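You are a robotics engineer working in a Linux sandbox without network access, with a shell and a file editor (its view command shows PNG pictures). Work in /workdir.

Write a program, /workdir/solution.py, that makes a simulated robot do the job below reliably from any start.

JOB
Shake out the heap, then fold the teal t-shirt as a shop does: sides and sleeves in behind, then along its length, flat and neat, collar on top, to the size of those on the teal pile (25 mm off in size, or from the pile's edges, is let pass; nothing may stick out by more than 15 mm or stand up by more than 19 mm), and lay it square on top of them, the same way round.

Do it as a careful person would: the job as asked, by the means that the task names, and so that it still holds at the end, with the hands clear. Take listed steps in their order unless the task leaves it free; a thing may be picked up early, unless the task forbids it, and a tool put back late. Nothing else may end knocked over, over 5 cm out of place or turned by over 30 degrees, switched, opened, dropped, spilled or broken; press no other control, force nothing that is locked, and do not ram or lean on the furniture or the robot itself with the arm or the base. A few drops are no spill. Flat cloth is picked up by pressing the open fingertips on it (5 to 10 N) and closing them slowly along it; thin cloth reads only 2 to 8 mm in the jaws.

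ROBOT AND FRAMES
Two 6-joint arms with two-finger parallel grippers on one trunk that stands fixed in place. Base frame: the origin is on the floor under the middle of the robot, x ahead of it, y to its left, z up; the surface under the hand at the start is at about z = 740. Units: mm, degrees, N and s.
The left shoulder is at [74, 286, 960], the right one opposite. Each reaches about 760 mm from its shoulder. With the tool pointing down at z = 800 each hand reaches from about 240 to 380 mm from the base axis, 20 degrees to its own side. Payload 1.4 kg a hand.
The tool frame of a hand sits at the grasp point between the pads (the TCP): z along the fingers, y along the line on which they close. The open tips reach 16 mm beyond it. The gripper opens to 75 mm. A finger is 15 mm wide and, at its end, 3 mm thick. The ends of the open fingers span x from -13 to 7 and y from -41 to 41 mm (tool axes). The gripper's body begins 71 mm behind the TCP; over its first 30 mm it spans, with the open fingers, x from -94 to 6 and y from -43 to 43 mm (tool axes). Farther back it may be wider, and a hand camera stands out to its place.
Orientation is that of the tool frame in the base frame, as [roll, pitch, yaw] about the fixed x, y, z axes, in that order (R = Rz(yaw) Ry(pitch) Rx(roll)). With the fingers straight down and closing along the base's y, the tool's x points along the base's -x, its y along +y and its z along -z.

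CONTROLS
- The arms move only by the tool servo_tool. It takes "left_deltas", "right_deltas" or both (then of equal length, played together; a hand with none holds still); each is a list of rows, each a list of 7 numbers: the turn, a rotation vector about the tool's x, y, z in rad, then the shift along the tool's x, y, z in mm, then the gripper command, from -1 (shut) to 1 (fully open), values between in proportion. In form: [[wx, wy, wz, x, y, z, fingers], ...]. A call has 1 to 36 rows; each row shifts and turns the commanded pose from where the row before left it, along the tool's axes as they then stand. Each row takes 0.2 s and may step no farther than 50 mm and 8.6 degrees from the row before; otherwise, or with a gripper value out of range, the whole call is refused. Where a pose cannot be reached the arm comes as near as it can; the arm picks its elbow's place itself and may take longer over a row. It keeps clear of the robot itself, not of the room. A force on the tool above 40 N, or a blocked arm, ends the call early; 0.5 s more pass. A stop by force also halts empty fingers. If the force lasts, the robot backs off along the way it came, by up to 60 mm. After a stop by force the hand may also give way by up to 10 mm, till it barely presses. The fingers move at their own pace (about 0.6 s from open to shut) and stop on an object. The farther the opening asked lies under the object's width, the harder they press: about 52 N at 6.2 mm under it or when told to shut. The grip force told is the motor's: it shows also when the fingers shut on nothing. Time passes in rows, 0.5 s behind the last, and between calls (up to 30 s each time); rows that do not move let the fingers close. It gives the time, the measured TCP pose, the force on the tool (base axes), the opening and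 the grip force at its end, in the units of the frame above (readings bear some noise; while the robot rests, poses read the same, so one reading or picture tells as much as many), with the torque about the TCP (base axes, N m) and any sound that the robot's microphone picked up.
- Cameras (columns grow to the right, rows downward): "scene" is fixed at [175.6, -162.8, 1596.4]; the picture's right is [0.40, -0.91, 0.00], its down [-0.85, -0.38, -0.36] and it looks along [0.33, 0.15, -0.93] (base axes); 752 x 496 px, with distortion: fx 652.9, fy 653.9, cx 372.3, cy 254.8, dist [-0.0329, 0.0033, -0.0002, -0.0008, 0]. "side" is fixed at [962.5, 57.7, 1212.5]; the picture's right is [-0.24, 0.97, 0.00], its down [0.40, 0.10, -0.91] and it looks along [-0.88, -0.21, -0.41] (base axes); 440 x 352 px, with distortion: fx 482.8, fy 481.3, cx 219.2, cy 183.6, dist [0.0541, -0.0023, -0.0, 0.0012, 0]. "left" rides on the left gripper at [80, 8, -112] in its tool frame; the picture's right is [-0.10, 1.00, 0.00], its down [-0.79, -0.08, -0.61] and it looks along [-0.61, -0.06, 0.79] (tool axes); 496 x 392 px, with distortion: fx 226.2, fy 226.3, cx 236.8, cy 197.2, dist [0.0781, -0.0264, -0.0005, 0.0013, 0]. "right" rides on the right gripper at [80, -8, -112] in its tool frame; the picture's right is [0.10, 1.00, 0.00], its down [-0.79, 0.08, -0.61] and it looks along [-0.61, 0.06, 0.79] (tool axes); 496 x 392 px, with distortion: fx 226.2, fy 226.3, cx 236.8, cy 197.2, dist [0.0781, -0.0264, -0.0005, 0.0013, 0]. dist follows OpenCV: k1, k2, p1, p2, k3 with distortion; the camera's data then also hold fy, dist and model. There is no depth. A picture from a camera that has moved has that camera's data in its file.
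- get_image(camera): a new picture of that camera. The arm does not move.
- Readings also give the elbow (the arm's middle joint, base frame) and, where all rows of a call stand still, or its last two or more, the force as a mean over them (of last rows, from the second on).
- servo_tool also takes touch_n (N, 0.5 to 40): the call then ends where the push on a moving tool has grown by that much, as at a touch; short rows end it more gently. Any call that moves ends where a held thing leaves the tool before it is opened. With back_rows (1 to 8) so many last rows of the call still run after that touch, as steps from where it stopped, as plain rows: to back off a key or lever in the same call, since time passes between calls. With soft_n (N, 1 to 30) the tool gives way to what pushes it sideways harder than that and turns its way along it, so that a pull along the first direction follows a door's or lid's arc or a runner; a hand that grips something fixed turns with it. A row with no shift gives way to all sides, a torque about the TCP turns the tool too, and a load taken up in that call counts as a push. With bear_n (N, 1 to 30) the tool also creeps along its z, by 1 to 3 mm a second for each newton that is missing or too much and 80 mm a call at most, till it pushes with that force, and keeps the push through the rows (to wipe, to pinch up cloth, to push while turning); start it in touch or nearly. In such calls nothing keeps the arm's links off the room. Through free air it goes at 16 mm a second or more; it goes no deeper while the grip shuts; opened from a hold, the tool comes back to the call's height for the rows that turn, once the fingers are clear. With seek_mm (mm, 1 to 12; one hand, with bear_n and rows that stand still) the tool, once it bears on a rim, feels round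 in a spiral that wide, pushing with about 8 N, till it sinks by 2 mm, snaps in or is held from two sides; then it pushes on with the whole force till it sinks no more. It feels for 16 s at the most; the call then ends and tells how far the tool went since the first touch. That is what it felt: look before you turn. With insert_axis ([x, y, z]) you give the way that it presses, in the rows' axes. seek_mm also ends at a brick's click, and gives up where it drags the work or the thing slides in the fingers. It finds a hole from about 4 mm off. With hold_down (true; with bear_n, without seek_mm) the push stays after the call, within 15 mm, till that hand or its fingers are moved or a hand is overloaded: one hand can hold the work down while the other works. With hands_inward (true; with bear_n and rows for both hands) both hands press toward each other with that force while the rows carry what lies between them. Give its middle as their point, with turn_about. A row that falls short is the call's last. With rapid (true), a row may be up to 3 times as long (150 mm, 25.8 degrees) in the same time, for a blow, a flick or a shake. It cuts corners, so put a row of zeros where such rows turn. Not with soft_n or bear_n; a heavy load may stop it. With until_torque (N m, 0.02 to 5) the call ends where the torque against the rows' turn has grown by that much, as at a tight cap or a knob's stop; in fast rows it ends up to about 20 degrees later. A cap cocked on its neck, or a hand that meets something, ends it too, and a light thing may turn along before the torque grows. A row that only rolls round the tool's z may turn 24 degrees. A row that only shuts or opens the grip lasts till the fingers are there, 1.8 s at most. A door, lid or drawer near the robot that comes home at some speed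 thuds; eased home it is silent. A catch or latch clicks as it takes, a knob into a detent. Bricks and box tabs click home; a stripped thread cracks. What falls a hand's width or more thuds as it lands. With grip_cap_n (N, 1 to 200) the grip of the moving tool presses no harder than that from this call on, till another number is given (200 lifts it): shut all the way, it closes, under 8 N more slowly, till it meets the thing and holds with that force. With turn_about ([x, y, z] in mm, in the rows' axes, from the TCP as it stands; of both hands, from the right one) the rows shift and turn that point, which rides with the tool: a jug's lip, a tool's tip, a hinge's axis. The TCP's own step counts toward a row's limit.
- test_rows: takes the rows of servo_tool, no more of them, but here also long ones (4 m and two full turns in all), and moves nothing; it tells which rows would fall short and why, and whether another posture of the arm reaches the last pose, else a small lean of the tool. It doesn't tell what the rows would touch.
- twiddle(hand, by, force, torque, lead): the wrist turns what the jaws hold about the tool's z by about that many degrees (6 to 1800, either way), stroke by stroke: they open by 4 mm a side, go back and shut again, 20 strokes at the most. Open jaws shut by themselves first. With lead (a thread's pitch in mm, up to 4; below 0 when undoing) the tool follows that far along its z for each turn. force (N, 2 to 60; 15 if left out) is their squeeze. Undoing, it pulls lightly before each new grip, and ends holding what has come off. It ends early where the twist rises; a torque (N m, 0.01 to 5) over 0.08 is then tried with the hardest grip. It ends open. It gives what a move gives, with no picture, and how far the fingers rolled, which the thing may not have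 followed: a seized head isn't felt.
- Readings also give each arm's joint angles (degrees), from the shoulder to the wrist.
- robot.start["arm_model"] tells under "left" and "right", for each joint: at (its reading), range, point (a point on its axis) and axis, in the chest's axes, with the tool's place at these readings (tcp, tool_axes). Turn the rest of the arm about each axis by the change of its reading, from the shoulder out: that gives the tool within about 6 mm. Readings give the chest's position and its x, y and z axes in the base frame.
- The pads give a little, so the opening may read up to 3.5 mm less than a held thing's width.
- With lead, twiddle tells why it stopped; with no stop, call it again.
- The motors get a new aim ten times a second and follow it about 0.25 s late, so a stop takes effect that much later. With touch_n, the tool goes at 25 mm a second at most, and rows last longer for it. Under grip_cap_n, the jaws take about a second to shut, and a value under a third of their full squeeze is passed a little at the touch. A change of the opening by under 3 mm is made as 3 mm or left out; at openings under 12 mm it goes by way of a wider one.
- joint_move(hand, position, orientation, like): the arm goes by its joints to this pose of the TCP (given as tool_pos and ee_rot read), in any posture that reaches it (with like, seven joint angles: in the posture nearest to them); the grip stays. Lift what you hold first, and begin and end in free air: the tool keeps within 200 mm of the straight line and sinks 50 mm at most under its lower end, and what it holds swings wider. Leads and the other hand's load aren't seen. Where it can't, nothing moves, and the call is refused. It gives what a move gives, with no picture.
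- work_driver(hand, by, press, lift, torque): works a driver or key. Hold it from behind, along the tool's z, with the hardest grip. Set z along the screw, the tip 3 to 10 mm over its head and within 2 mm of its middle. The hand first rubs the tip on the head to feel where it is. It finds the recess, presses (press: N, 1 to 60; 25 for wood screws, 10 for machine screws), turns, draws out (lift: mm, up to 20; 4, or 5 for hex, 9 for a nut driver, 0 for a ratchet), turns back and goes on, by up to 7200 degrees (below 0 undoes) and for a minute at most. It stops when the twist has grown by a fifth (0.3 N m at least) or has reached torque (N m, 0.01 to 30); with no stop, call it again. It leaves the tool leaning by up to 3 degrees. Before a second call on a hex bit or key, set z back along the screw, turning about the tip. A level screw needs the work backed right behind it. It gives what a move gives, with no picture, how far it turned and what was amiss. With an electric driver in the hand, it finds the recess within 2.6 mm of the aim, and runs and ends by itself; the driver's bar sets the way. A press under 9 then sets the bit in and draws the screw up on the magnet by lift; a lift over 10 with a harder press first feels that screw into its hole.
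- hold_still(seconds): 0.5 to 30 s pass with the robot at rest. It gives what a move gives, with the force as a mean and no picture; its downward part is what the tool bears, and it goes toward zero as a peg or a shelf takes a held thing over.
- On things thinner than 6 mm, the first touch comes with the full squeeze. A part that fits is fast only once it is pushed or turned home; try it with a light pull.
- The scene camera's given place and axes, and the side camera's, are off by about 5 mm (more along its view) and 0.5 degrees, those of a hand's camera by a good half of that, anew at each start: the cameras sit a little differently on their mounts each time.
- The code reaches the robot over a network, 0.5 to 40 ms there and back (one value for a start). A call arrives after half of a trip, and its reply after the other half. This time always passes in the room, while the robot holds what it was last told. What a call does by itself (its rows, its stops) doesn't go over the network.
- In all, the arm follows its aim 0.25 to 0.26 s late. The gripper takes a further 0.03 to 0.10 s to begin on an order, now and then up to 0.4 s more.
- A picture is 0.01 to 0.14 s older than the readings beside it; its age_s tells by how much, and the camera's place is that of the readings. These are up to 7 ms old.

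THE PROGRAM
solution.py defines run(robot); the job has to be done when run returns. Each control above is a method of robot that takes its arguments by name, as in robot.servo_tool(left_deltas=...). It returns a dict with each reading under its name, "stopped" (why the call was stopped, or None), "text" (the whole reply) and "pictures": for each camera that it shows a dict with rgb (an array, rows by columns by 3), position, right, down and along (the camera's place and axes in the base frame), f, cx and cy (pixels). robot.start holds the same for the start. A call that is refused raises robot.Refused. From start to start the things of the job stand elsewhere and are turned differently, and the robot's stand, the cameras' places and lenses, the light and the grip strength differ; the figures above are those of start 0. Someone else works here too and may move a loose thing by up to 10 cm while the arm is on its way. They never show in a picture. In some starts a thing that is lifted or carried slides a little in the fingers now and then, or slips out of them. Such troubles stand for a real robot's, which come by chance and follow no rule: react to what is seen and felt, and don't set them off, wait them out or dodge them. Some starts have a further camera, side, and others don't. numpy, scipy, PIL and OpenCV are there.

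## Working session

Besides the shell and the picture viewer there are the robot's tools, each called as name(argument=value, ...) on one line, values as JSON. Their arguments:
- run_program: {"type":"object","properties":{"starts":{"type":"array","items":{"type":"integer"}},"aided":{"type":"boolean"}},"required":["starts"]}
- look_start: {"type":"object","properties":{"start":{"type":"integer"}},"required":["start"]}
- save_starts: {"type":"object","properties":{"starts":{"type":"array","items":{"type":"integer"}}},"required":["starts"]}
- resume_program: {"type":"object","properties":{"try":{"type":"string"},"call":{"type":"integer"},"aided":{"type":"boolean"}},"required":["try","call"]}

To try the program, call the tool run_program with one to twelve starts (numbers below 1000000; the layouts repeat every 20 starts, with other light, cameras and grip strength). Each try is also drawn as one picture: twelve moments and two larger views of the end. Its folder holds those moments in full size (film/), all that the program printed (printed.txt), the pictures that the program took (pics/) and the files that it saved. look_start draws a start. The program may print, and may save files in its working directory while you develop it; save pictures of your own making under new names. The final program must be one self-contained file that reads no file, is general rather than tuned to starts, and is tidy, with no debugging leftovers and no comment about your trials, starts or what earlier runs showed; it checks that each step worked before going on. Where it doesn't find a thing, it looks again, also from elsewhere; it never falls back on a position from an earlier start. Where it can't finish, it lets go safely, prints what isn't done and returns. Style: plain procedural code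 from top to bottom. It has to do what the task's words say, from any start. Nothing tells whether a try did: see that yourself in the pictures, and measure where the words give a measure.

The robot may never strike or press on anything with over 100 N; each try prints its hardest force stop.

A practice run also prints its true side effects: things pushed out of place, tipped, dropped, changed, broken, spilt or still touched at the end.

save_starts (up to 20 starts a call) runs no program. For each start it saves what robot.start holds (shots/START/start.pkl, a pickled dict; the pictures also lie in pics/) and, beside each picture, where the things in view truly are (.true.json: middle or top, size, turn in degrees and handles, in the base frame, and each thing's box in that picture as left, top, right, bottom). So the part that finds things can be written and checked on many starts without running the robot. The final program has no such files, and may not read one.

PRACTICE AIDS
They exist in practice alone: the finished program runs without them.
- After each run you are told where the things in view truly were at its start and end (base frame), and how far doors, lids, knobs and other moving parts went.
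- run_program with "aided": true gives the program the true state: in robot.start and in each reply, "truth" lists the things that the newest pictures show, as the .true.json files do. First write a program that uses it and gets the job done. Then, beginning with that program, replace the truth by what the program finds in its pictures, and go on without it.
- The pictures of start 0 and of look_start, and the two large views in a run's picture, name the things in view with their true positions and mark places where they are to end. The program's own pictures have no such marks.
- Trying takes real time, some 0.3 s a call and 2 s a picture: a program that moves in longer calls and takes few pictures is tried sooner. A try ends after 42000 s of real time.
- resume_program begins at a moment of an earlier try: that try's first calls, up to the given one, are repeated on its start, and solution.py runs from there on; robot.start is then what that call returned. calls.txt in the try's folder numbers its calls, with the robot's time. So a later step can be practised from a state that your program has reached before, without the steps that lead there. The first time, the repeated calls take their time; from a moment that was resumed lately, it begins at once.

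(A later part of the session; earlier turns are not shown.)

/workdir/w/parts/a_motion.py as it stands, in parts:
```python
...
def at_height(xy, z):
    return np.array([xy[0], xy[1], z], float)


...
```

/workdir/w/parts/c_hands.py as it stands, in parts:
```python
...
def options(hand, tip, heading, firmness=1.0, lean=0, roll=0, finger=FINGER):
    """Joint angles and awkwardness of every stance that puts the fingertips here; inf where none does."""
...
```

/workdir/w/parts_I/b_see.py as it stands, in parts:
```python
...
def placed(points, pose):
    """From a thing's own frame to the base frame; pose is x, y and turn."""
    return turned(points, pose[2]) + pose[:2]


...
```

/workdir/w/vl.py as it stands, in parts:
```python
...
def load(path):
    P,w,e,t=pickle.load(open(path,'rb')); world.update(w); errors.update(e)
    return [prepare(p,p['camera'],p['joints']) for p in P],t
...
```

```bash
cd /workdir; ls; ls runs 2>/dev/null | tail -5; cat w/mk.py; cat w/sl.sh w/ms.sh; cat w/lk.py; cat w/sp.py; cat w/parts/devrun.py 2>/dev/null || cat w/devrun.py
```

```text
pics
runs
shots
solution.py
start0
w
073_start81
074_start86
074_start97
075_start86
075_start97
"""mk.py try call 'code' | - : driver that resumes (and runs the whole job when begun at a start)"""
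import sys,glob,textwrap
t,n,code=sys.argv[1:4]
if code=='-': code=sys.stdin.read()
st=max((f for f in glob.glob(f'/workdir/runs/{t}/st/*.pkl') if int(f.split('/')[-1][:-4])<=int(n)),key=lambda f:int(f.split('/')[-1][:-4]))
open('/workdir/solution.py','w').write(f'''import sys; sys.path.insert(0,'/workdir/w')
import devrun; from devrun import mark, snap
from d_shirt import *
import d_shirt as d, traceback
def scan1(): devrun.scan((430,10))
def scan2(): devrun.scan(world['board'][:2]+(30,0),base=787); snap(('scene',)); devrun.judge()
ALL=[make_room, take_heap, take_shoulders, take_one_side, fold_first_side, fold_second_side, swing_round, fold_length, scan1, push_away, bring_board, stack, scan2, put_board_back]
so=d.shake_out; count=[]
def limited(m):
    count.append(1); assert len(count)<3, 'dev limit'
    return so(m)
d.shake_out=limited
def steps(*fs):
    for f in fs: f(); mark(f.__name__)
def rest(f): steps(*ALL[ALL.index(f):])
def run(r):
    try:
        if r.start['time_s']<0.5:
            devrun.begin(r); find_bearings(); world['home']=world['board']; world['bed']=choose_bed(); print(world['bed']); mark('cal')
            return steps(*ALL)
        R=devrun.begin(r,'{st}'); R.n={n}
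{textwrap.indent(code,' '*8)}
    except Exception: traceback.print_exc(file=sys.stdout)
''')
cat /workdir/runs/$1*/log.txt | grep -v "^ *[~^]*$\|^    board\|^MARK" | cut -c1-170 | awk '/^    T/{if($0==last)next; last=$0} {print}'
for d in /workdir/runs/$1*; do echo "== $d"; grep -v '^#\|^    T\|^LOOK\|^PEEK\|^CAL\|^    board\|^ *[~^]*$' $d/log.txt | cut -c1-200; done
"""lk.py cols run_start:n ... : maps of looks"""
from vl import *
import os; os.system("rm -f /workdir/w/o.png")
args=sys.argv[1:]; S=1; box=(100,950,-600,600)
if args[0].startswith('-s'): S=int(args.pop(0)[2:])
if args[0].startswith('-b'): box=eval(args.pop(0)[2:])
cols=int(args.pop(0)); ims=[]
for a in args:
    r,ns=a.split(':'); r,s=r.split('_'); d=glob.glob(f'/workdir/runs/{int(r):03d}_start{s}')[0]
    fs=[f'{d}/look_{int(n):03d}.pkl' for n in ns.split(',')] if ns[0]!='>' else [f for f in sorted(glob.glob(d+'/look_*')) if int(f[-7:-4])>int(ns[1:])]
    for f in fs:
        P,t=load(f); m=colour(P,745,S,1.3); truthdots(m,t,S); m=crop(m,*box,S).copy(); cv2.putText(m,f'{r}_{s}:{f[-7:-4]}',(4,14),0,.5,(255,255,0)); ims.append(m)
save('o.png',[ims[i:i+cols] for i in range(0,len(ims),cols)])
"""sp.py cols scale globs: full side snaps with the true corners"""
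import sys,glob,cv2,json,re,numpy as np
cols,S=int(sys.argv[1]),float(sys.argv[2]); ims=[]
for f in sum([sorted(glob.glob('/workdir/runs/'+a)) for a in sys.argv[3:]],[]):
    d=f.rsplit('/',1)[0]; n=int(f.split('snap_')[1][:3]); cam=f.split('_')[-1][:-4]; J=json.load(open(sorted(glob.glob(d+f'/pics/*{cam}.json'))[0])); T=None
    for l in open(d+'/log.txt'):
        if l[0]=='#' and int(l.split()[0][1:])>n: break
        if l.startswith('    T'): T=np.array(re.findall(r'-?\d+',l)[:15],float).reshape(5,3)
    im=cv2.resize(cv2.imread(f),None,fx=S,fy=S,interpolation=cv2.INTER_CUBIC); im=(255*(im/255)**.6).astype(np.uint8)
    q=(T-J['position'])@np.array([J['right'],J['down'],J['along']]).T
    for u in (q[:,:2]/q[:,2:]*J['f']+(J['cx'],J['cy']))*S: cv2.circle(im,tuple(int(v) for v in u),4,(0,255,255))
    cv2.putText(im,d[-11:]+' %d'%n,(4,14),0,.5,(0,255,255)); ims.append(im)
ims+=[ims[0]*0]*(-len(ims)%cols)
cv2.imwrite('/workdir/w/o2.png',np.vstack([np.hstack(ims[i:i+cols]) for i in range(0,len(ims),cols)]))
import sys,os,pickle,time,traceback,glob
sys.path.insert(0,'/workdir/w'); sys.path.insert(0,'/workdir/w/parts')
import numpy as np, devlog, importlib
import a_motion as c
np.set_printoptions(precision=1,suppress=True,linewidth=200,legacy='1.25')
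MODS=[importlib.import_module(os.path.basename(f)[:-3]) for f in sorted(glob.glob('/workdir/w/parts/?_*.py'))]
def setall(name,v):
    for m in MODS:
        if hasattr(m,name): setattr(m,name,v)
from b_see import *
KEEP=('rgb','position','right','down','along','f','fy','cx','cy','dist','camera','joints')
R=None
def begin(r,resume=None):
    global R
    MODS[2].devrun=MODS[3].devrun=sys.modules[__name__]; devlog.quiet(); R=devlog.Tap(r,c); setall('robot',R); readings.update(r.start)
    os.makedirs('st',exist_ok=True); R.hook=lambda:dump(f'st/{R.n}.pkl')
    look0=MODS[1].look
    def look(*a,**k):
        P=look0(*a,**k)
        pickle.dump(([{k:p[k] for k in KEEP} for p in P],dict(world),dict(errors),dict(R.truth)),open(f'look_{R.n:03d}.pkl','wb'))
        print('LOOK',R.n); R.T(); return P
    setall('look',look)
    peek0=MODS[2].peek
    def peek(*a,**k):
        P=peek0(*a,**k)
        pickle.dump(([{k:p[k] for k in KEEP} for p in P],dict(world),dict(errors),dict(R.truth)),open(f'look_{R.n:03d}.pkl','wb'))
        print('PEEK',R.n); R.T(); return P
    setall('peek',peek)
    cal0=MODS[1].calibrate
    def calibrate(high,low):
        pickle.dump(([{k:p[k] for k in KEEP} for p in high],[{k:p[k] for k in KEEP} for p in low],dict(R.truth)),open('cal.pkl','wb')); cal0(high,low)
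        b=R.truth.get('shirt board'); print('CAL',world,errors,b and world['board']-[*b['centre'][:2],b['yaw']+90])
    setall('calibrate',calibrate)
    if resume:
        S=pickle.load(open(resume,'rb')); aim.update(S['aim']); world.update(S['world']); errors.update(S['errors']); holding.update(S['holding']); rolls.update(S.get('rolls',{})); R.n=S['n']; R.truth.update(S['truth']); readings.update(S['readings'])
        return R
    for h in HANDS: aim[h]=[None,None,1.0]; adopt_measured(h)
    sweep({h:[joints_for(h,at_height(aim[h][0],max(aim[h][0][2],1000)),aim[h][1]),REST[h]] for h in HANDS},grip=-1)
    return R
def mark(tag):
    print('MARK',tag,R.n,time.strftime('%H:%M:%S')); R.T(); b=R.truth.get('shirt board')
    if b: print('    board',b['centre'],b['yaw']+90,world.get('board'))
    dump(f'st/{R.n}.pkl'); sys.stdout.flush()
def dump(f):
    pickle.dump(dict(aim=aim,world=world,errors=errors,holding=holding,rolls=rolls,n=R.n,truth=R.truth,readings={k:v for k,v in readings.items() if k not in('pictures','truth')}),open(f,'wb'))
def snap(cams=('side',)):
    for cam in cams:
        try: cv2.imwrite(f'snap_{R.n+1:03d}_{cam}.png',R.get_image(camera=cam)['pictures'][cam]['rgb'][...,::-1])
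        except R.Refused: pass
def keep(P):
    pickle.dump(([{k:p[k] for k in KEEP} for p in P],dict(world),dict(errors),dict(R.truth)),open(f'look_{R.n:03d}.pkl','wb')); print('PEEK',R.n); R.T()
def scan(c,hand='left',base=740,xs=(-110,0,110),ys=(-70,70)):
    ch=MODS[2]; P=[]
    for i,y in enumerate(ys):
        for x in xs[::1-2*(i%2)]:
            j,cost=ch.options(hand,np.array([c[0]+x+30,c[1]+y,base+150.]),0,3,lean=-20)
            sweep({hand:[j[np.unravel_index(cost.argmin(),cost.shape)]]},grip=-1,rest=1); P.append(take_picture(hand))
    ch.retire([hand]); keep(P)
def judge():
    t,p=R.truth.get('teal t-shirt'),R.truth.get('pile')
    pose=np.array([*p['centre'][:2],p['yaw']+90]); f=lambda q:np.r_[local(q[:2],pose),q[2]-787].round().astype(int).tolist()
    print('JUDGE corners',[f(q) for q in t['corners']],'neck',f(t['neck']),'middle',f(t['centre']),'top',t['top_z']-787,'own',[f(q) for q in t['own_corners']],'pile in board',local(pose[:2],world['board']),pose[2]-world['board'][2])
```

```bash
cd /workdir; sh w/sl.sh 075_start86 | tail -70
```

```text
#79 3r 105.1s 8R  |l 335,266,1112 e1,4,1 F2,-0,3 w40.9 |r 337,-301,1112 e0,-1,1 F1,0,3 w0.0
#80 2r 107.0s 7R  |l 326,-28,828 e1,-4,5 F0,-1,1 w52.8 |r 608,-316,829 e-1,1,8 F-3,0,1 w52.8
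#81 2r 108.0s 2  |l 326,-28,778 e1,-5,6 F-1,0,1 w52.8 |r 610,-317,777 e1,-0,8 F1,-1,1 w52.8
#82 9r 109.1s 3  |l 326,-25,758 e4,-9,18 F0,-2,8 w52.8 |r 616,-314,759 e17,3,28 F1,-2,6 w52.8
#83 9r 109.8s 1  |l 326,-25,758 e5,-9,19 F2,-3,8 w52.8 |r 618,-314,759 e23,2,35 F4,-1,8 w52.8
#84 80r 115.4s 1  |l 330,-20,758 e9,-4,19 F1,0,9 w2.8 |r 617,-310,757 e21,6,34 F-2,1,8 w4.2
    T [[718, 415, 709], [443, 81, 746], [771, -334, 750], [275, 124, 744]] neck [456, -203, 751] open 0.64 top 764.0
#85 46r 118.9s 14R  |l 432,239,1433 e4,-7,-10 F-1,0,-2 w2.8 |r 434,-125,1423 e-1,1,-7 F-2,-2,-6 w3.8
    T [[443, 287, 839], [501, -125, 845], [493, -155, 1314], [431, 235, 1282]] neck [414, 65, 1404] open 0.11 top 1464.0
#86 8r 119.7s 1  |l 432,256,1433 e4,-12,-10 F-0,-2,-1 w2.8 |r 440,-133,1418 e4,14,-11 F2,4,4 w3.8
#87 12r 120.8s 1  |l 431,264,1432 e3,-16,-11 F-0,-4,-3 w2.8 |r 439,-139,1421 e3,19,-8 F1,4,0 w4.2
shoulders 398.8909482713802
#88 25r 123.0s 8R  |l 441,265,1426 e13,-15,-17 F0,-4,-2 w2.8 |r 438,-137,1417 e2,22,-13 F1,3,-2 w4.2
    T [[431, 292, 844], [431, -112, 837], [523, -164, 1316], [444, 267, 1271]] neck [420, 65, 1410] open 0.18 top 1446.0
lay 290 660 398.8909482713802
lay 820 280 398.8909482713802
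#90 18r 124.7s 5  |l 274,243,1403 e5,-16,-6 F2,-2,-0 w2.8 |r 276,-133,1398 e2,12,-2 F1,2,-0 w3.8
    T [[255, 319, 819], [290, -112, 813], [327, -155, 1283], [258, 240, 1259]] neck [254, 64, 1395] open 0.1 top 1433.0
#91 29r 127.6s 11R  |l 797,257,1032 e-3,-13,-4 F-8,-1,-1 w2.4 |r 801,-138,1019 e-4,14,-2 F-8,-0,-0 w3.8
    T [[408, 302, 742], [423, -149, 742], [853, -156, 899], [765, 234, 858]] neck [777, 56, 1000] open 0.59 top 1032.0
#93 19r 129.4s 6  |l 724,74,900 e-1,-6,13 F-0,0,1 w2.4 |r 742,-305,929 e-4,9,-16 F6,1,-2 w3.8
    T [[478, 304, 742], [418, -147, 742], [813, -325, 803], [735, 85, 751]] neck [715, -116, 878] open 0.51 top 936.0
#94 12r 130.5s 1  |l 723,74,897 e-2,-5,10 F-0,-0,1 w41.6
#95 10r 131.5s 2  |l 727,75,971 e1,-4,14 F-3,1,-0 w41.6
    T [[494, 300, 742], [414, -147, 742], [812, -317, 802], [734, 61, 748]] neck [699, -180, 791] open 0.51 top 937.0
#96 26r 134.0s 10R  |l 129,-68,1008 e1,-1,-2 F-0,-2,1 w0.0
    T [[494, 300, 742], [414, -147, 742], [812, -319, 802], [734, 61, 748]] neck [699, -180, 792] open 0.51 top 937.0
#98 14r 135.4s 4R  |l 330,-77,1026 e2,3,5 F-2,5,-2 w0.0
    T [[494, 300, 742], [414, -147, 742], [811, -319, 802], [734, 61, 748]] neck [699, -180, 792] open 0.51 top 937.0
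PEEK 99
corner [ 410.4 -161.2]
#100 16r 136.9s 4R  |l 416,-166,842 e-1,-4,15 F-0,-1,2 w44.4
    T [[494, 300, 742], [414, -147, 742], [812, -320, 802], [734, 61, 748]] neck [699, -180, 792] open 0.51 top 937.0
#101 11r 137.8s 2  |l 416,-166,787 e0,-4,11 F1,-1,1 w44.4
#102 14r 138.9s 3  |l 423,-172,769 e13,-20,33 F-1,3,7 w44.4
    T [[494, 300, 742], [422, -154, 742], [812, -319, 802], [734, 61, 748]] neck [699, -180, 792] open 0.51 top 937.0
#103 10r 139.7s 1  |l 425,-173,768 e18,-24,40 F-1,-1,7 w44.4
#104 23r 141.2s 1  |l 428,-173,768 e21,-24,40 F0,-1,6 w2.4
#105 45r 144.7s 14R  |l 429,257,1387 e-3,-5,-2 F1,0,3 w2.4 |r 434,-286,1370 e-2,4,-6 F-0,1,-3 w3.8
    T [[448, 282, 919], [443, 241, 1377], [431, -252, 1226], [480, -218, 831]] neck [519, -218, 1204] open 0.11 top 1377.0
#106 8r 145.4s 1  |l 427,271,1386 e-4,-12,-3 F0,-3,-0 w2.4 |r 433,-301,1373 e-3,9,-3 F-1,4,-5 w3.8
#107 10r 146.3s 1  |l 426,279,1389 e-6,-18,-0 F-2,-4,-3 w2.4 |r 431,-310,1374 e-5,15,-1 F-1,5,-5 w3.8
side 583.7917006709774
#108 35r 149.6s 12R  |l 426,283,1383 e-6,-14,-6 F0,-3,-2 w2.4 |r 433,-314,1371 e-3,11,-4 F1,1,1 w3.8
    T [[515, 273, 922], [439, 264, 1375], [461, -241, 1243], [680, -235, 887]] neck [553, -237, 1239] open 0.26 top 1375.0
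lay 290 595 583.7917006709774
lay 820 110 583.7917006709774
#110 21r 151.4s 5  |l 264,281,1348 e-7,-11,-0 F-1,-0,2 w2.4 |r 273,-310,1344 e-3,5,3 F1,3,1 w3.8
    T [[195, 270, 889], [272, 259, 1347], [269, -244, 1214], [282, -228, 810]] neck [340, -225, 1185] open 0.16 top 1347.0
#111 38r 154.4s 11R  |l 806,279,875 e1,-10,5 F2,-1,-0 w2.4 |r 800,-306,853 e-4,11,-2 F-5,1,1 w3.8
    T [[403, 270, 742], [812, 252, 859], [727, -238, 771], [420, -259, 742]] neck [729, -228, 742] open 0.68 top 861.0
#112 12r 155.3s 1  |l 805,282,868 e0,-7,-3 F-3,-1,0 w41.6 |r 803,-312,858 e-1,5,2 F-2,0,0 w41.6
#113 9r 156.6s 3  |l 802,286,953 e-1,-3,-6 F-1,0,0 w41.6 |r 805,-317,939 e1,0,-6 F4,-0,-0 w41.6
#114 4r 159.3s 11R  |l 336,261,1114 e2,-1,3 F1,2,0 w41.6 |r 341,-303,1112 e4,-3,1 F2,-0,2 w41.6
    T [[403, 270, 742], [854, 284, 763], [729, -227, 755], [420, -259, 742]] neck [725, -225, 742] open 0.74 top 782.0
#115 4r 161.7s 9R  |l 468,167,1033 e-3,-2,-1 F-2,-1,-1 w0.0 |r 352,-118,1102 e1,-3,2 F-0,-0,-1 w0.0
#118 5r 165.3s 15R  |l 372,88,1201 e3,-2,-4 F0,-0,-0 w0.0 |r 443,-523,1090 e-1,-3,3 F-3,0,-2 w0.0
#121 2r 167.6s 8R  |l 334,260,1113 e0,-1,2 F2,-0,1 w0.0 |r 337,-304,1113 e-0,-4,2 F1,-1,2 w0.0
LOOK 121
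inspect [634.1 289.5   4.1] 1.0 [670.9 360.5   9.4] 0.5555555555555556
Traceback (most recent call last):
  File "solution.py", line 20, in run
    return steps(*ALL)
  File "solution.py", line 14, in steps
    for f in fs: f(); mark(f.__name__)
  File "/workdir/w/parts/d_shirt.py", line 283, in fold_first_side
    _, shirt, hem, top, face_up = find_flat_shirt()
  File "/workdir/w/parts/d_shirt.py", line 272, in find_flat_shirt
    raise Trouble("the shirt does not lie flat")
a_motion.Trouble: the shirt does not lie flat
```

```bash
cd /workdir; python3 w/lk.py -s2 2 '075_86:76,121' '075_97:>70' 2>&1 | tail -3; ls runs/075_start86 runs/075_start97 runs/075_start86/film; python3 - <<E
import cv2; print(cv2.imread('/workdir/w/o.png').shape)
E
```

```text
runs/075_start86:
cal.pkl
calls.txt
film
film.png
log.txt
look_009.pkl
look_034.pkl
look_041.pkl
look_054.pkl
look_076.pkl
look_099.pkl
look_121.pkl
pics
printed.txt
snap_089_side.png
snap_092_side.png
snap_109_side.png
solution.py
st

runs/075_start86/film:
00_0s.png
01_7s.png
02_29s.png
03_42s.png
04_53s.png
05_65s.png
06_83s.png
07_95s.png
08_115s.png
09_131s.png
10_154s.png
11_168s.png

runs/075_start97:
cal.pkl
calls.txt
film
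film.png
log.txt
look_009.pkl
look_034.pkl
look_041.pkl
look_054.pkl
look_076.pkl
look_098.pkl
look_120.pkl
pics
printed.txt
snap_088_side.png
snap_091_side.png
snap_108_side.png
solution.py
st
(2052, 1924, 3)
```

View /workdir/w/o.png

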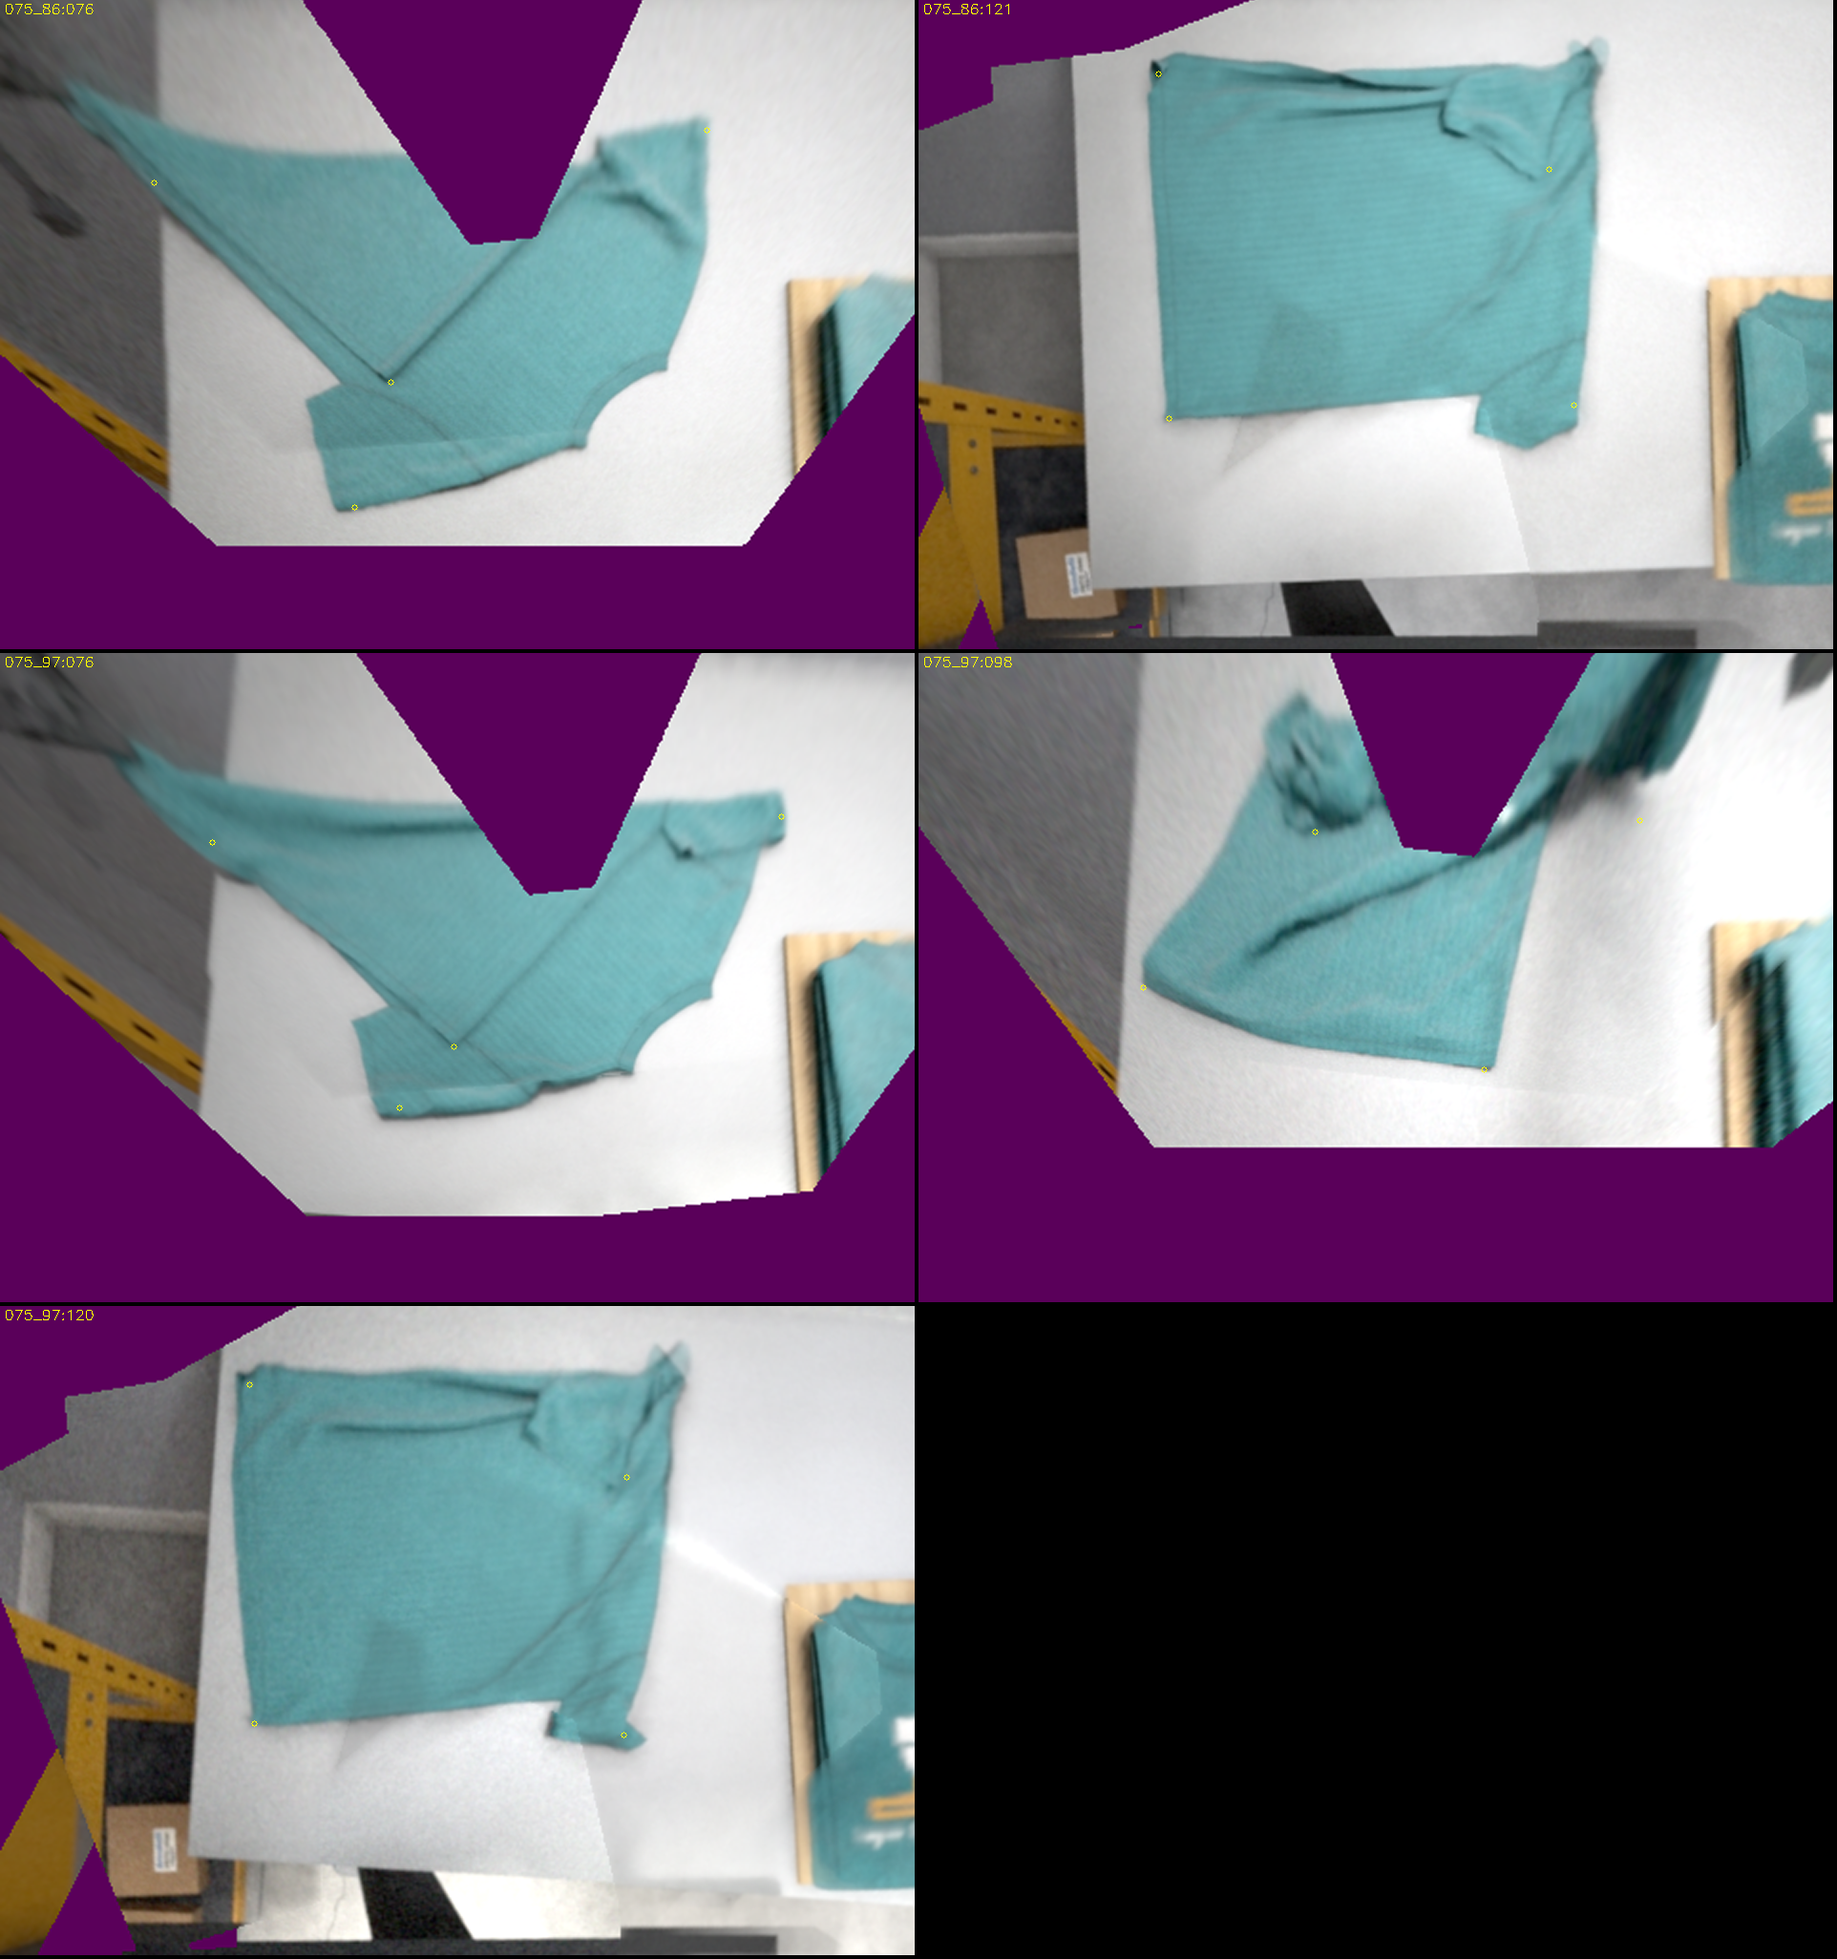

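```bash
cd /workdir; grep -h "^sleeve\|^diagonal\|^corner\|^side\|^shoulders" runs/07[2-5]*/log.txt; cat w/ft.py; cat w/ed.py; python3 - <<E
import pickle,glob
s=pickle.load(open(sorted(glob.glob('/workdir/shots/*/start.pkl'))[0],'rb'))
for j in s['arm_model']['right']['joints'] if 'joints' in s['arm_model']['right'] else s['arm_model']['right']: print(j)
E
grep MARK runs/075_start86/log.txt runs/064_start25/log.txt; which gcc cc g++ clang; python3 -c "import numba"; python3 -c "import mujoco"
```

```text
diagonal 742.9208437423189
sleeve [1010.6  267.1  -51.1] 0.9801980198019802
side 514.2808576929168
side 518.9372206110351
diagonal 768.268692202618
sleeve [1140.2  184.4  -63. ] 0.7029702970297029
shoulders 439.3989249866926
diagonal 699.8251644303546
diagonal 680.9624816790412
diagonal 679.7300608477559
diagonal 764.3307511041832
sleeve [937.  226.1 -38. ] 0.3465346534653465
diagonal 755.9194381748154
sleeve [907.2 170.5 -47.2] 0.8712871287128713
shoulders 414.6548159287548
corner [  10.7 -184.3]
diagonal 760.0348642662444
sleeve [895.9 270.  -44.2] 0.6534653465346535
shoulders 413.5949104136029
corner [ 423.  -168.9]
side 569.4529305264413
diagonal 747.3211138178933
sleeve [947.2 203.5 -45.6] 0.9801980198019802
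shoulders 405.67004248673874
corner [ 408.1 -126.3]
side 545.1909882571452
diagonal 764.527874983408
sleeve [897.3 253.2 -45.7] 0.8514851485148515
shoulders 398.8909482713802
corner [ 410.4 -161.2]
side 583.7917006709774
diagonal 753.4463606143657
sleeve [938.5 198.  -45.2] 0.8217821782178217
shoulders 415.589297798795
corner [ 412.5 -153.1]
side 570.0329524601497
"""ft.py state 'code': run code on the fake robot"""
import sys,pickle,types; sys.path[:0]=['/workdir/w','/workdir/w/parts']
import fake, devrun
from d_shirt import *
import d_shirt as d
def setup(st):
    global r
    S=pickle.load(open(f'/workdir/runs/{st}.pkl','rb')); world.update(S['world']); errors.update(S['errors'])
    r=fake.Fake(); devrun.setall('robot',r); readings.update(r.start); devrun.MODS[2].devrun=d.devrun=types.SimpleNamespace(snap=lambda *a:print({h:(tip_of(h),joints_for(h,*aim[h][:2])) for h in HANDS}))
    for h in HANDS: aim[h]=[None,None,1.0]; adopt_measured(h)
def pics(f):
    P,W,E,T=pickle.load(open(f'/workdir/runs/{f}.pkl','rb')); return [prepare(p,p['camera'],p['joints']) for p in P]
if __name__=='__main__': setup(sys.argv[1]); exec(sys.argv[2])
import re
def sub(f,a,b,n=1):
    s=open(f).read(); assert s.count(a)>=1,(f,a); open(f,'w').write(s.replace(a,b) if n==0 else s.replace(a,b,n))
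def fn(f,name,text):
    s=open(f).read(); m=re.search(r'^def %s\(.*?(\n\n\n|\Z)'%name,s,flags=re.S|re.M); assert m,(f,name)
    open(f,'w').write(s[:m.start()]+(text.strip('\n')+('\n\n\n' if m.end()<len(s) else '\n') if text else '')+s[m.end():])
A,B,C,D=['/workdir/w/parts/'+n+'.py' for n in('a_motion','b_see','c_hands','d_shirt')]
at
range
point
axis
slides
tcp
tool_axes
runs/075_start86/log.txt:MARK cal 22 10:18:12
runs/075_start86/log.txt:MARK make_room 34 10:18:37
runs/075_start86/log.txt:MARK take_heap 46 10:19:13
runs/075_start86/log.txt:MARK take_shoulders 84 10:27:29
runs/075_start86/log.txt:MARK take_one_side 114 10:35:30
runs/064_start25/log.txt:MARK fold_first_side 112 04:38:35
runs/064_start25/log.txt:MARK fold_second_side 135 04:41:15
runs/064_start25/log.txt:MARK swing_round 143 04:43:31
runs/064_start25/log.txt:MARK fold_length 184 04:51:45
runs/064_start25/log.txt:MARK push_away 215 04:56:46
runs/064_start25/log.txt:MARK bring_board 258 04:58:40
runs/064_start25/log.txt:MARK stack 292 05:03:45
runs/064_start25/log.txt:MARK put_board_back 328 05:10:33which: no gcc in (/usr/local/sbin:/usr/local/bin:/usr/sbin:/usr/bin:/sbin:/bin)
which: no cc in (/usr/local/sbin:/usr/local/bin:/usr/sbin:/usr/bin:/sbin:/bin)
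which: no g++ in (/usr/local/sbin:/usr/local/bin:/usr/sbin:/usr/bin:/sbin:/bin)
which: no clang in (/usr/local/sbin:/usr/local/bin:/usr/sbin:/usr/bin:/sbin:/bin)
Traceback (most recent call last):
  File "<string>", line 1, in <module>
    import numba
ModuleNotFoundError: No module named 'numba'
```

```bash
cd /workdir; python3 - <<E
import pickle,glob
s=pickle.load(open(sorted(glob.glob('/workdir/shots/*/start.pkl'))[0],'rb'))
print(s['arm_model']['right']['range'])
E
cat > /tmp/t5.py <<'E'
for pose in ([895.9,270,-44.2],[947.2,203.5,-45.6],[897.3,253.2,-45.7],[938.5,198,-45.2],[1010.6,267.1,-51.1]):
    pose=np.array(pose)
    for p in ((206,-595),(180,-606),(150,-618),(120,-630)):
        s=placed(p,pose); out=[]
        for h in (80,90,100,110):
            j,c=options('right',at_height(s,TABLE_Z+18),h,2); b=np.unravel_index(c.argmin(),c.shape)
            j2,c2=options('right',at_height(s,TABLE_Z+170),h,2); b2=np.unravel_index(c2.argmin(),c.shape)
            out.append((round(c.min(),1),h+SWIVELS[b],TILTS[b],round(j[b][2]),round(j[b][5]),h+SWIVELS[b2]))
        print(s,out)
for tip in ((450,-300,1370),(290,-320,1335),(550,-320,1100),(820,-320,850),(760,-300,940)):
    for roll in (95,108):
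        j,c=options('right',np.array(tip,float),0,.3,roll=roll); b=np.unravel_index(c.argmin(),c.shape); print(tip,roll,c.min(),SWIVELS[b],TILTS[b],j[b])
E
python3 w/ft.py 075_start86/st/76 "$(cat /tmp/t5.py)"
```

```text
[[-148.0, 173.0], [-88.0, 118.0], [0.0, 0.0], [2.0, 175.0], [-88.0, 88.0], [2.0, 178.0], [-118.0, 118.0]]Traceback (most recent call last):
  File "/workdir/w/ft.py", line 13, in <module>
    if __name__=='__main__': setup(sys.argv[1]); exec(sys.argv[2])
                             ~~~~~^^^^^^^^^^^^^
  File "/workdir/w/ft.py", line 8, in setup
    S=pickle.load(open(f'/workdir/runs/{st}.pkl','rb')); world.update(S['world']); errors.update(S['errors'])
                  ~~~~^^^^^^^^^^^^^^^^^^^^^^^^^^^^^^^^
FileNotFoundError: [Errno 2] No such file or directory: '/workdir/runs/075_start86/st/76.pkl'
```

```bash
cd /workdir; python3 w/ft.py 075_start86/st/84 "$(cat /tmp/t5.py)"; cat w/fake.py
```

```text
[ 628.8 -300.2] [(1.8, 65.0, 33.0, 33, -68, 65.0), (3.2, 110.0, -30.0, 30, -98, 65.0), (1.3, 115.0, -21.0, 39, -106, 120.0), (0.3, 115.0, -21.0, 39, -106, 120.0)]
[ 602.5 -289.9] [(0.4, 75.0, 24.0, 36, -77, 70.0), (1.2, 105.0, -12.0, 36, -96, 70.0), (0.2, 105.0, -12.0, 36, -96, 115.0), (0.0, 110.0, -3.0, 36, -104, 115.0)]
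[ 572.6 -277.6] [(0.0, 80.0, 0.0, 38, -73, 75.0), (0.0, 90.0, 0.0, 45, -83, 75.0), (0.0, 100.0, 0.0, 51, -93, 110.0), (0.0, 110.0, 0.0, 56, -103, 115.0)]
[ 542.7 -265.3] [(0.0, 80.0, 0.0, 59, -71, 75.0), (0.0, 90.0, 0.0, 63, -81, 80.0), (0.0, 100.0, 0.0, 67, -91, 105.0), (0.0, 110.0, 0.0, 71, -101, 110.0)]
[ 666.2 -360. ] [(11.5, 35.0, 33.0, 30, -40, 55.0), (16.5, 35.0, 33.0, 30, -40, 60.0), (22.5, 35.0, 33.0, 30, -40, 60.0), (29.5, 35.0, 33.0, 30, -40, 60.0)]
[ 640.2 -349.1] [(4.9, 50.0, 33.0, 38, -56, 60.0), (2.7, 110.0, -30.0, 32, -105, 60.0), (1.2, 110.0, -30.0, 32, -105, 60.0), (0.7, 110.0, -30.0, 32, -105, 60.0)]
[ 610.6 -336.1] [(1.1, 70.0, 33.0, 34, -79, 65.0), (1.2, 105.0, -15.0, 38, -100, 110.0), (0.2, 105.0, -15.0, 38, -100, 110.0), (0.1, 110.0, -12.0, 44, -106, 115.0)]
[ 581. -323.] [(0.0, 80.0, 3.0, 36, -79, 70.0), (0.0, 90.0, 0.0, 42, -88, 105.0), (0.0, 100.0, 0.0, 48, -98, 105.0), (0.0, 110.0, -9.0, 60, -105, 110.0)]
[ 615.3 -309.8] [(1.0, 70.0, 33.0, 36, -75, 65.0), (2.0, 105.0, -27.0, 31, -94, 115.0), (0.6, 110.0, -15.0, 38, -103, 115.0), (0.1, 110.0, -15.0, 38, -103, 115.0)]
[ 589.3 -298.9] [(0.1, 80.0, 15.0, 37, -80, 70.0), (0.2, 95.0, 0.0, 35, -91, 110.0), (0.0, 100.0, 0.0, 39, -96, 110.0), (0.0, 110.0, -3.0, 49, -105, 115.0)]
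[ 559.8 -285.8] [(0.0, 80.0, 0.0, 50, -74, 75.0), (0.0, 90.0, 0.0, 55, -84, 105.0), (0.0, 100.0, 0.0, 60, -94, 105.0), (0.0, 110.0, 0.0, 64, -104, 110.0)]
[ 530.2 -272.7] [(0.0, 80.0, 0.0, 66, -72, 80.0), (0.0, 90.0, 0.0, 70, -82, 85.0), (0.0, 100.0, 0.0, 73, -92, 105.0), (0.0, 110.0, 0.0, 77, -102, 110.0)]
[ 661.5 -367.4] [(9.0, 115.0, -30.0, 28, -113, 55.0), (6.0, 115.0, -30.0, 28, -113, 60.0), (4.0, 115.0, -30.0, 28, -113, 60.0), (3.0, 115.0, -30.0, 28, -113, 60.0)]
[ 635.3 -356.7] [(4.1, 55.0, 33.0, 31, -63, 60.0), (2.3, 110.0, -27.0, 37, -106, 60.0), (0.8, 110.0, -27.0, 37, -106, 60.0), (0.3, 110.0, -27.0, 37, -106, 60.0)]
[ 605.7 -343.9] [(0.9, 70.0, 30.0, 35, -79, 65.0), (0.7, 100.0, -21.0, 36, -94, 110.0), (0.2, 105.0, -9.0, 39, -103, 110.0), (0.1, 110.0, -15.0, 51, -106, 110.0)]
[ 576.  -331.1] [(0.0, 80.0, 0.0, 39, -79, 70.0), (0.0, 90.0, 0.0, 46, -89, 105.0), (0.0, 100.0, 0.0, 52, -99, 105.0), (0.1, 110.0, -12.0, 65, -105, 110.0)]
[ 676.9 -266.9] [(4.0, 55.0, 45.0, 35, -51, 65.0), (7.0, 55.0, 45.0, 35, -51, 65.0), (11.0, 55.0, 45.0, 35, -51, 65.0), (16.0, 55.0, 45.0, 35, -51, 70.0)]
[ 652.  -253.5] [(1.9, 65.0, 45.0, 37, -62, 65.0), (3.9, 65.0, 45.0, 37, -62, 70.0), (4.2, 125.0, -30.0, 38, -112, 70.0), (2.2, 125.0, -30.0, 38, -112, 70.0)]
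[ 623.8 -237.7] [(0.8, 75.0, 42.0, 38, -74, 70.0), (1.8, 75.0, 42.0, 38, -74, 75.0), (2.2, 120.0, -21.0, 37, -104, 125.0), (0.7, 120.0, -21.0, 37, -104, 125.0)]
[ 595.7 -221.9] [(0.2, 80.0, 21.0, 36, -73, 75.0), (0.5, 85.0, 27.0, 36, -80, 80.0), (0.8, 110.0, -18.0, 34, -92, 120.0), (0.1, 115.0, -6.0, 38, -101, 120.0)]
(450, -300, 1370) 95 2.0736 0.0 72.0 [-11.3   1.8  40.8  65.2  10.4  90.8]
(450, -300, 1370) 108 1.9043999999999996 0.0 69.0 [-10.8   3.4  37.3  70.1   9.7 103.4]
(290, -320, 1335) 95 2.0736 0.0 72.0 [-48.8 -26.8  68.1  74.3  45.3  75. ]
(290, -320, 1335) 108 2.0736 0.0 72.0 [-49.5 -29.3  72.3  72.9  46.   87.6]
(550, -320, 1100) 95 0.36226610112820457 0.0 30.0 [-9.2 27.7 46.7 75.4  4.4 86.5]
(550, -320, 1100) 108 0.36 0.0 30.0 [-9.2 24.1 53.5 72.2  4.3 99.6]
(820, -320, 850) 95 1.6594394115432078 -5.0 63.0 [-4.9 79.5 35.2  1.8 -0.4 94.4]
(820, -320, 850) 108 1.6392332702294732 0.0 63.0 [ -6.1  80.4  35.2   0.9   5.1 104.6]
(760, -300, 940) 95 0.94035 -5.0 48.0 [-3.4 61.4 37.9 32.2 -1.5 95.6]
(760, -300, 940) 108 0.9216 0.0 48.0 [ -4.4  59.9  42.4  29.2   3.  104.5]
"""a robot that just follows, to catch errors in the code"""
import sys,pickle,os; sys.path.insert(0,'/workdir/w'); sys.path.insert(0,'/workdir/w/parts')
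from a_motion import *
import a_motion as c
class Fake:
    class Refused(Exception): pass
    def __init__(s,length=640):
        s.p={h:list(pose_for(h,REST[h]))+[1.] for h in HANDS}; s.t=0; s.start=s.rd(); s.L=length
    def rd(s):
        r={'stopped':None,'text':'','time_s':round(s.t,1)}
        P={h:s.p[h][0].copy() for h in HANDS}
        if len(holding)==2:
            d=P['left']-P['right']; n=np.linalg.norm(d)
            if n>s.L: P['left']-=d/n*(n-s.L)/2; P['right']+=d/n*(n-s.L)/2
        for h in HANDS:
            r[h+'_tool_pos']=P[h]; r[h+'_ee_rot']=Rotation.from_matrix(s.p[h][1]).as_euler('xyz',degrees=True); r[h+'_grip_width']=max(3.0,37.5*(s.p[h][2]+1)); r[h+'_contact_force']=[0,0,max(0,755-P[h][2])*.3]
        return r
    def servo_tool(s,rapid=False,**k):
        for h in HANDS:
            for row in k.get(h+'_deltas',[]):
                assert np.linalg.norm(row[3:6])<(150 if rapid else 50) and np.degrees(np.linalg.norm(row[:3]))<(25.8 if rapid else 8.6),row
                p,A,g=s.p[h]; s.p[h]=[p+A@row[3:6],A@Rotation.from_rotvec(row[:3]).as_matrix(),row[6]]
                q=joints_for(h,*s.p[h][:2]); assert np.linalg.norm(pose_for(h,q)[0]-s.p[h][0])<.5 and (q>JOINT_LOW-4).all() and (q<JOINT_HIGH+4).all(),(h,q)
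        s.t+=.5+.2*len(k.get('left_deltas') or k.get('right_deltas')); return s.rd()
```

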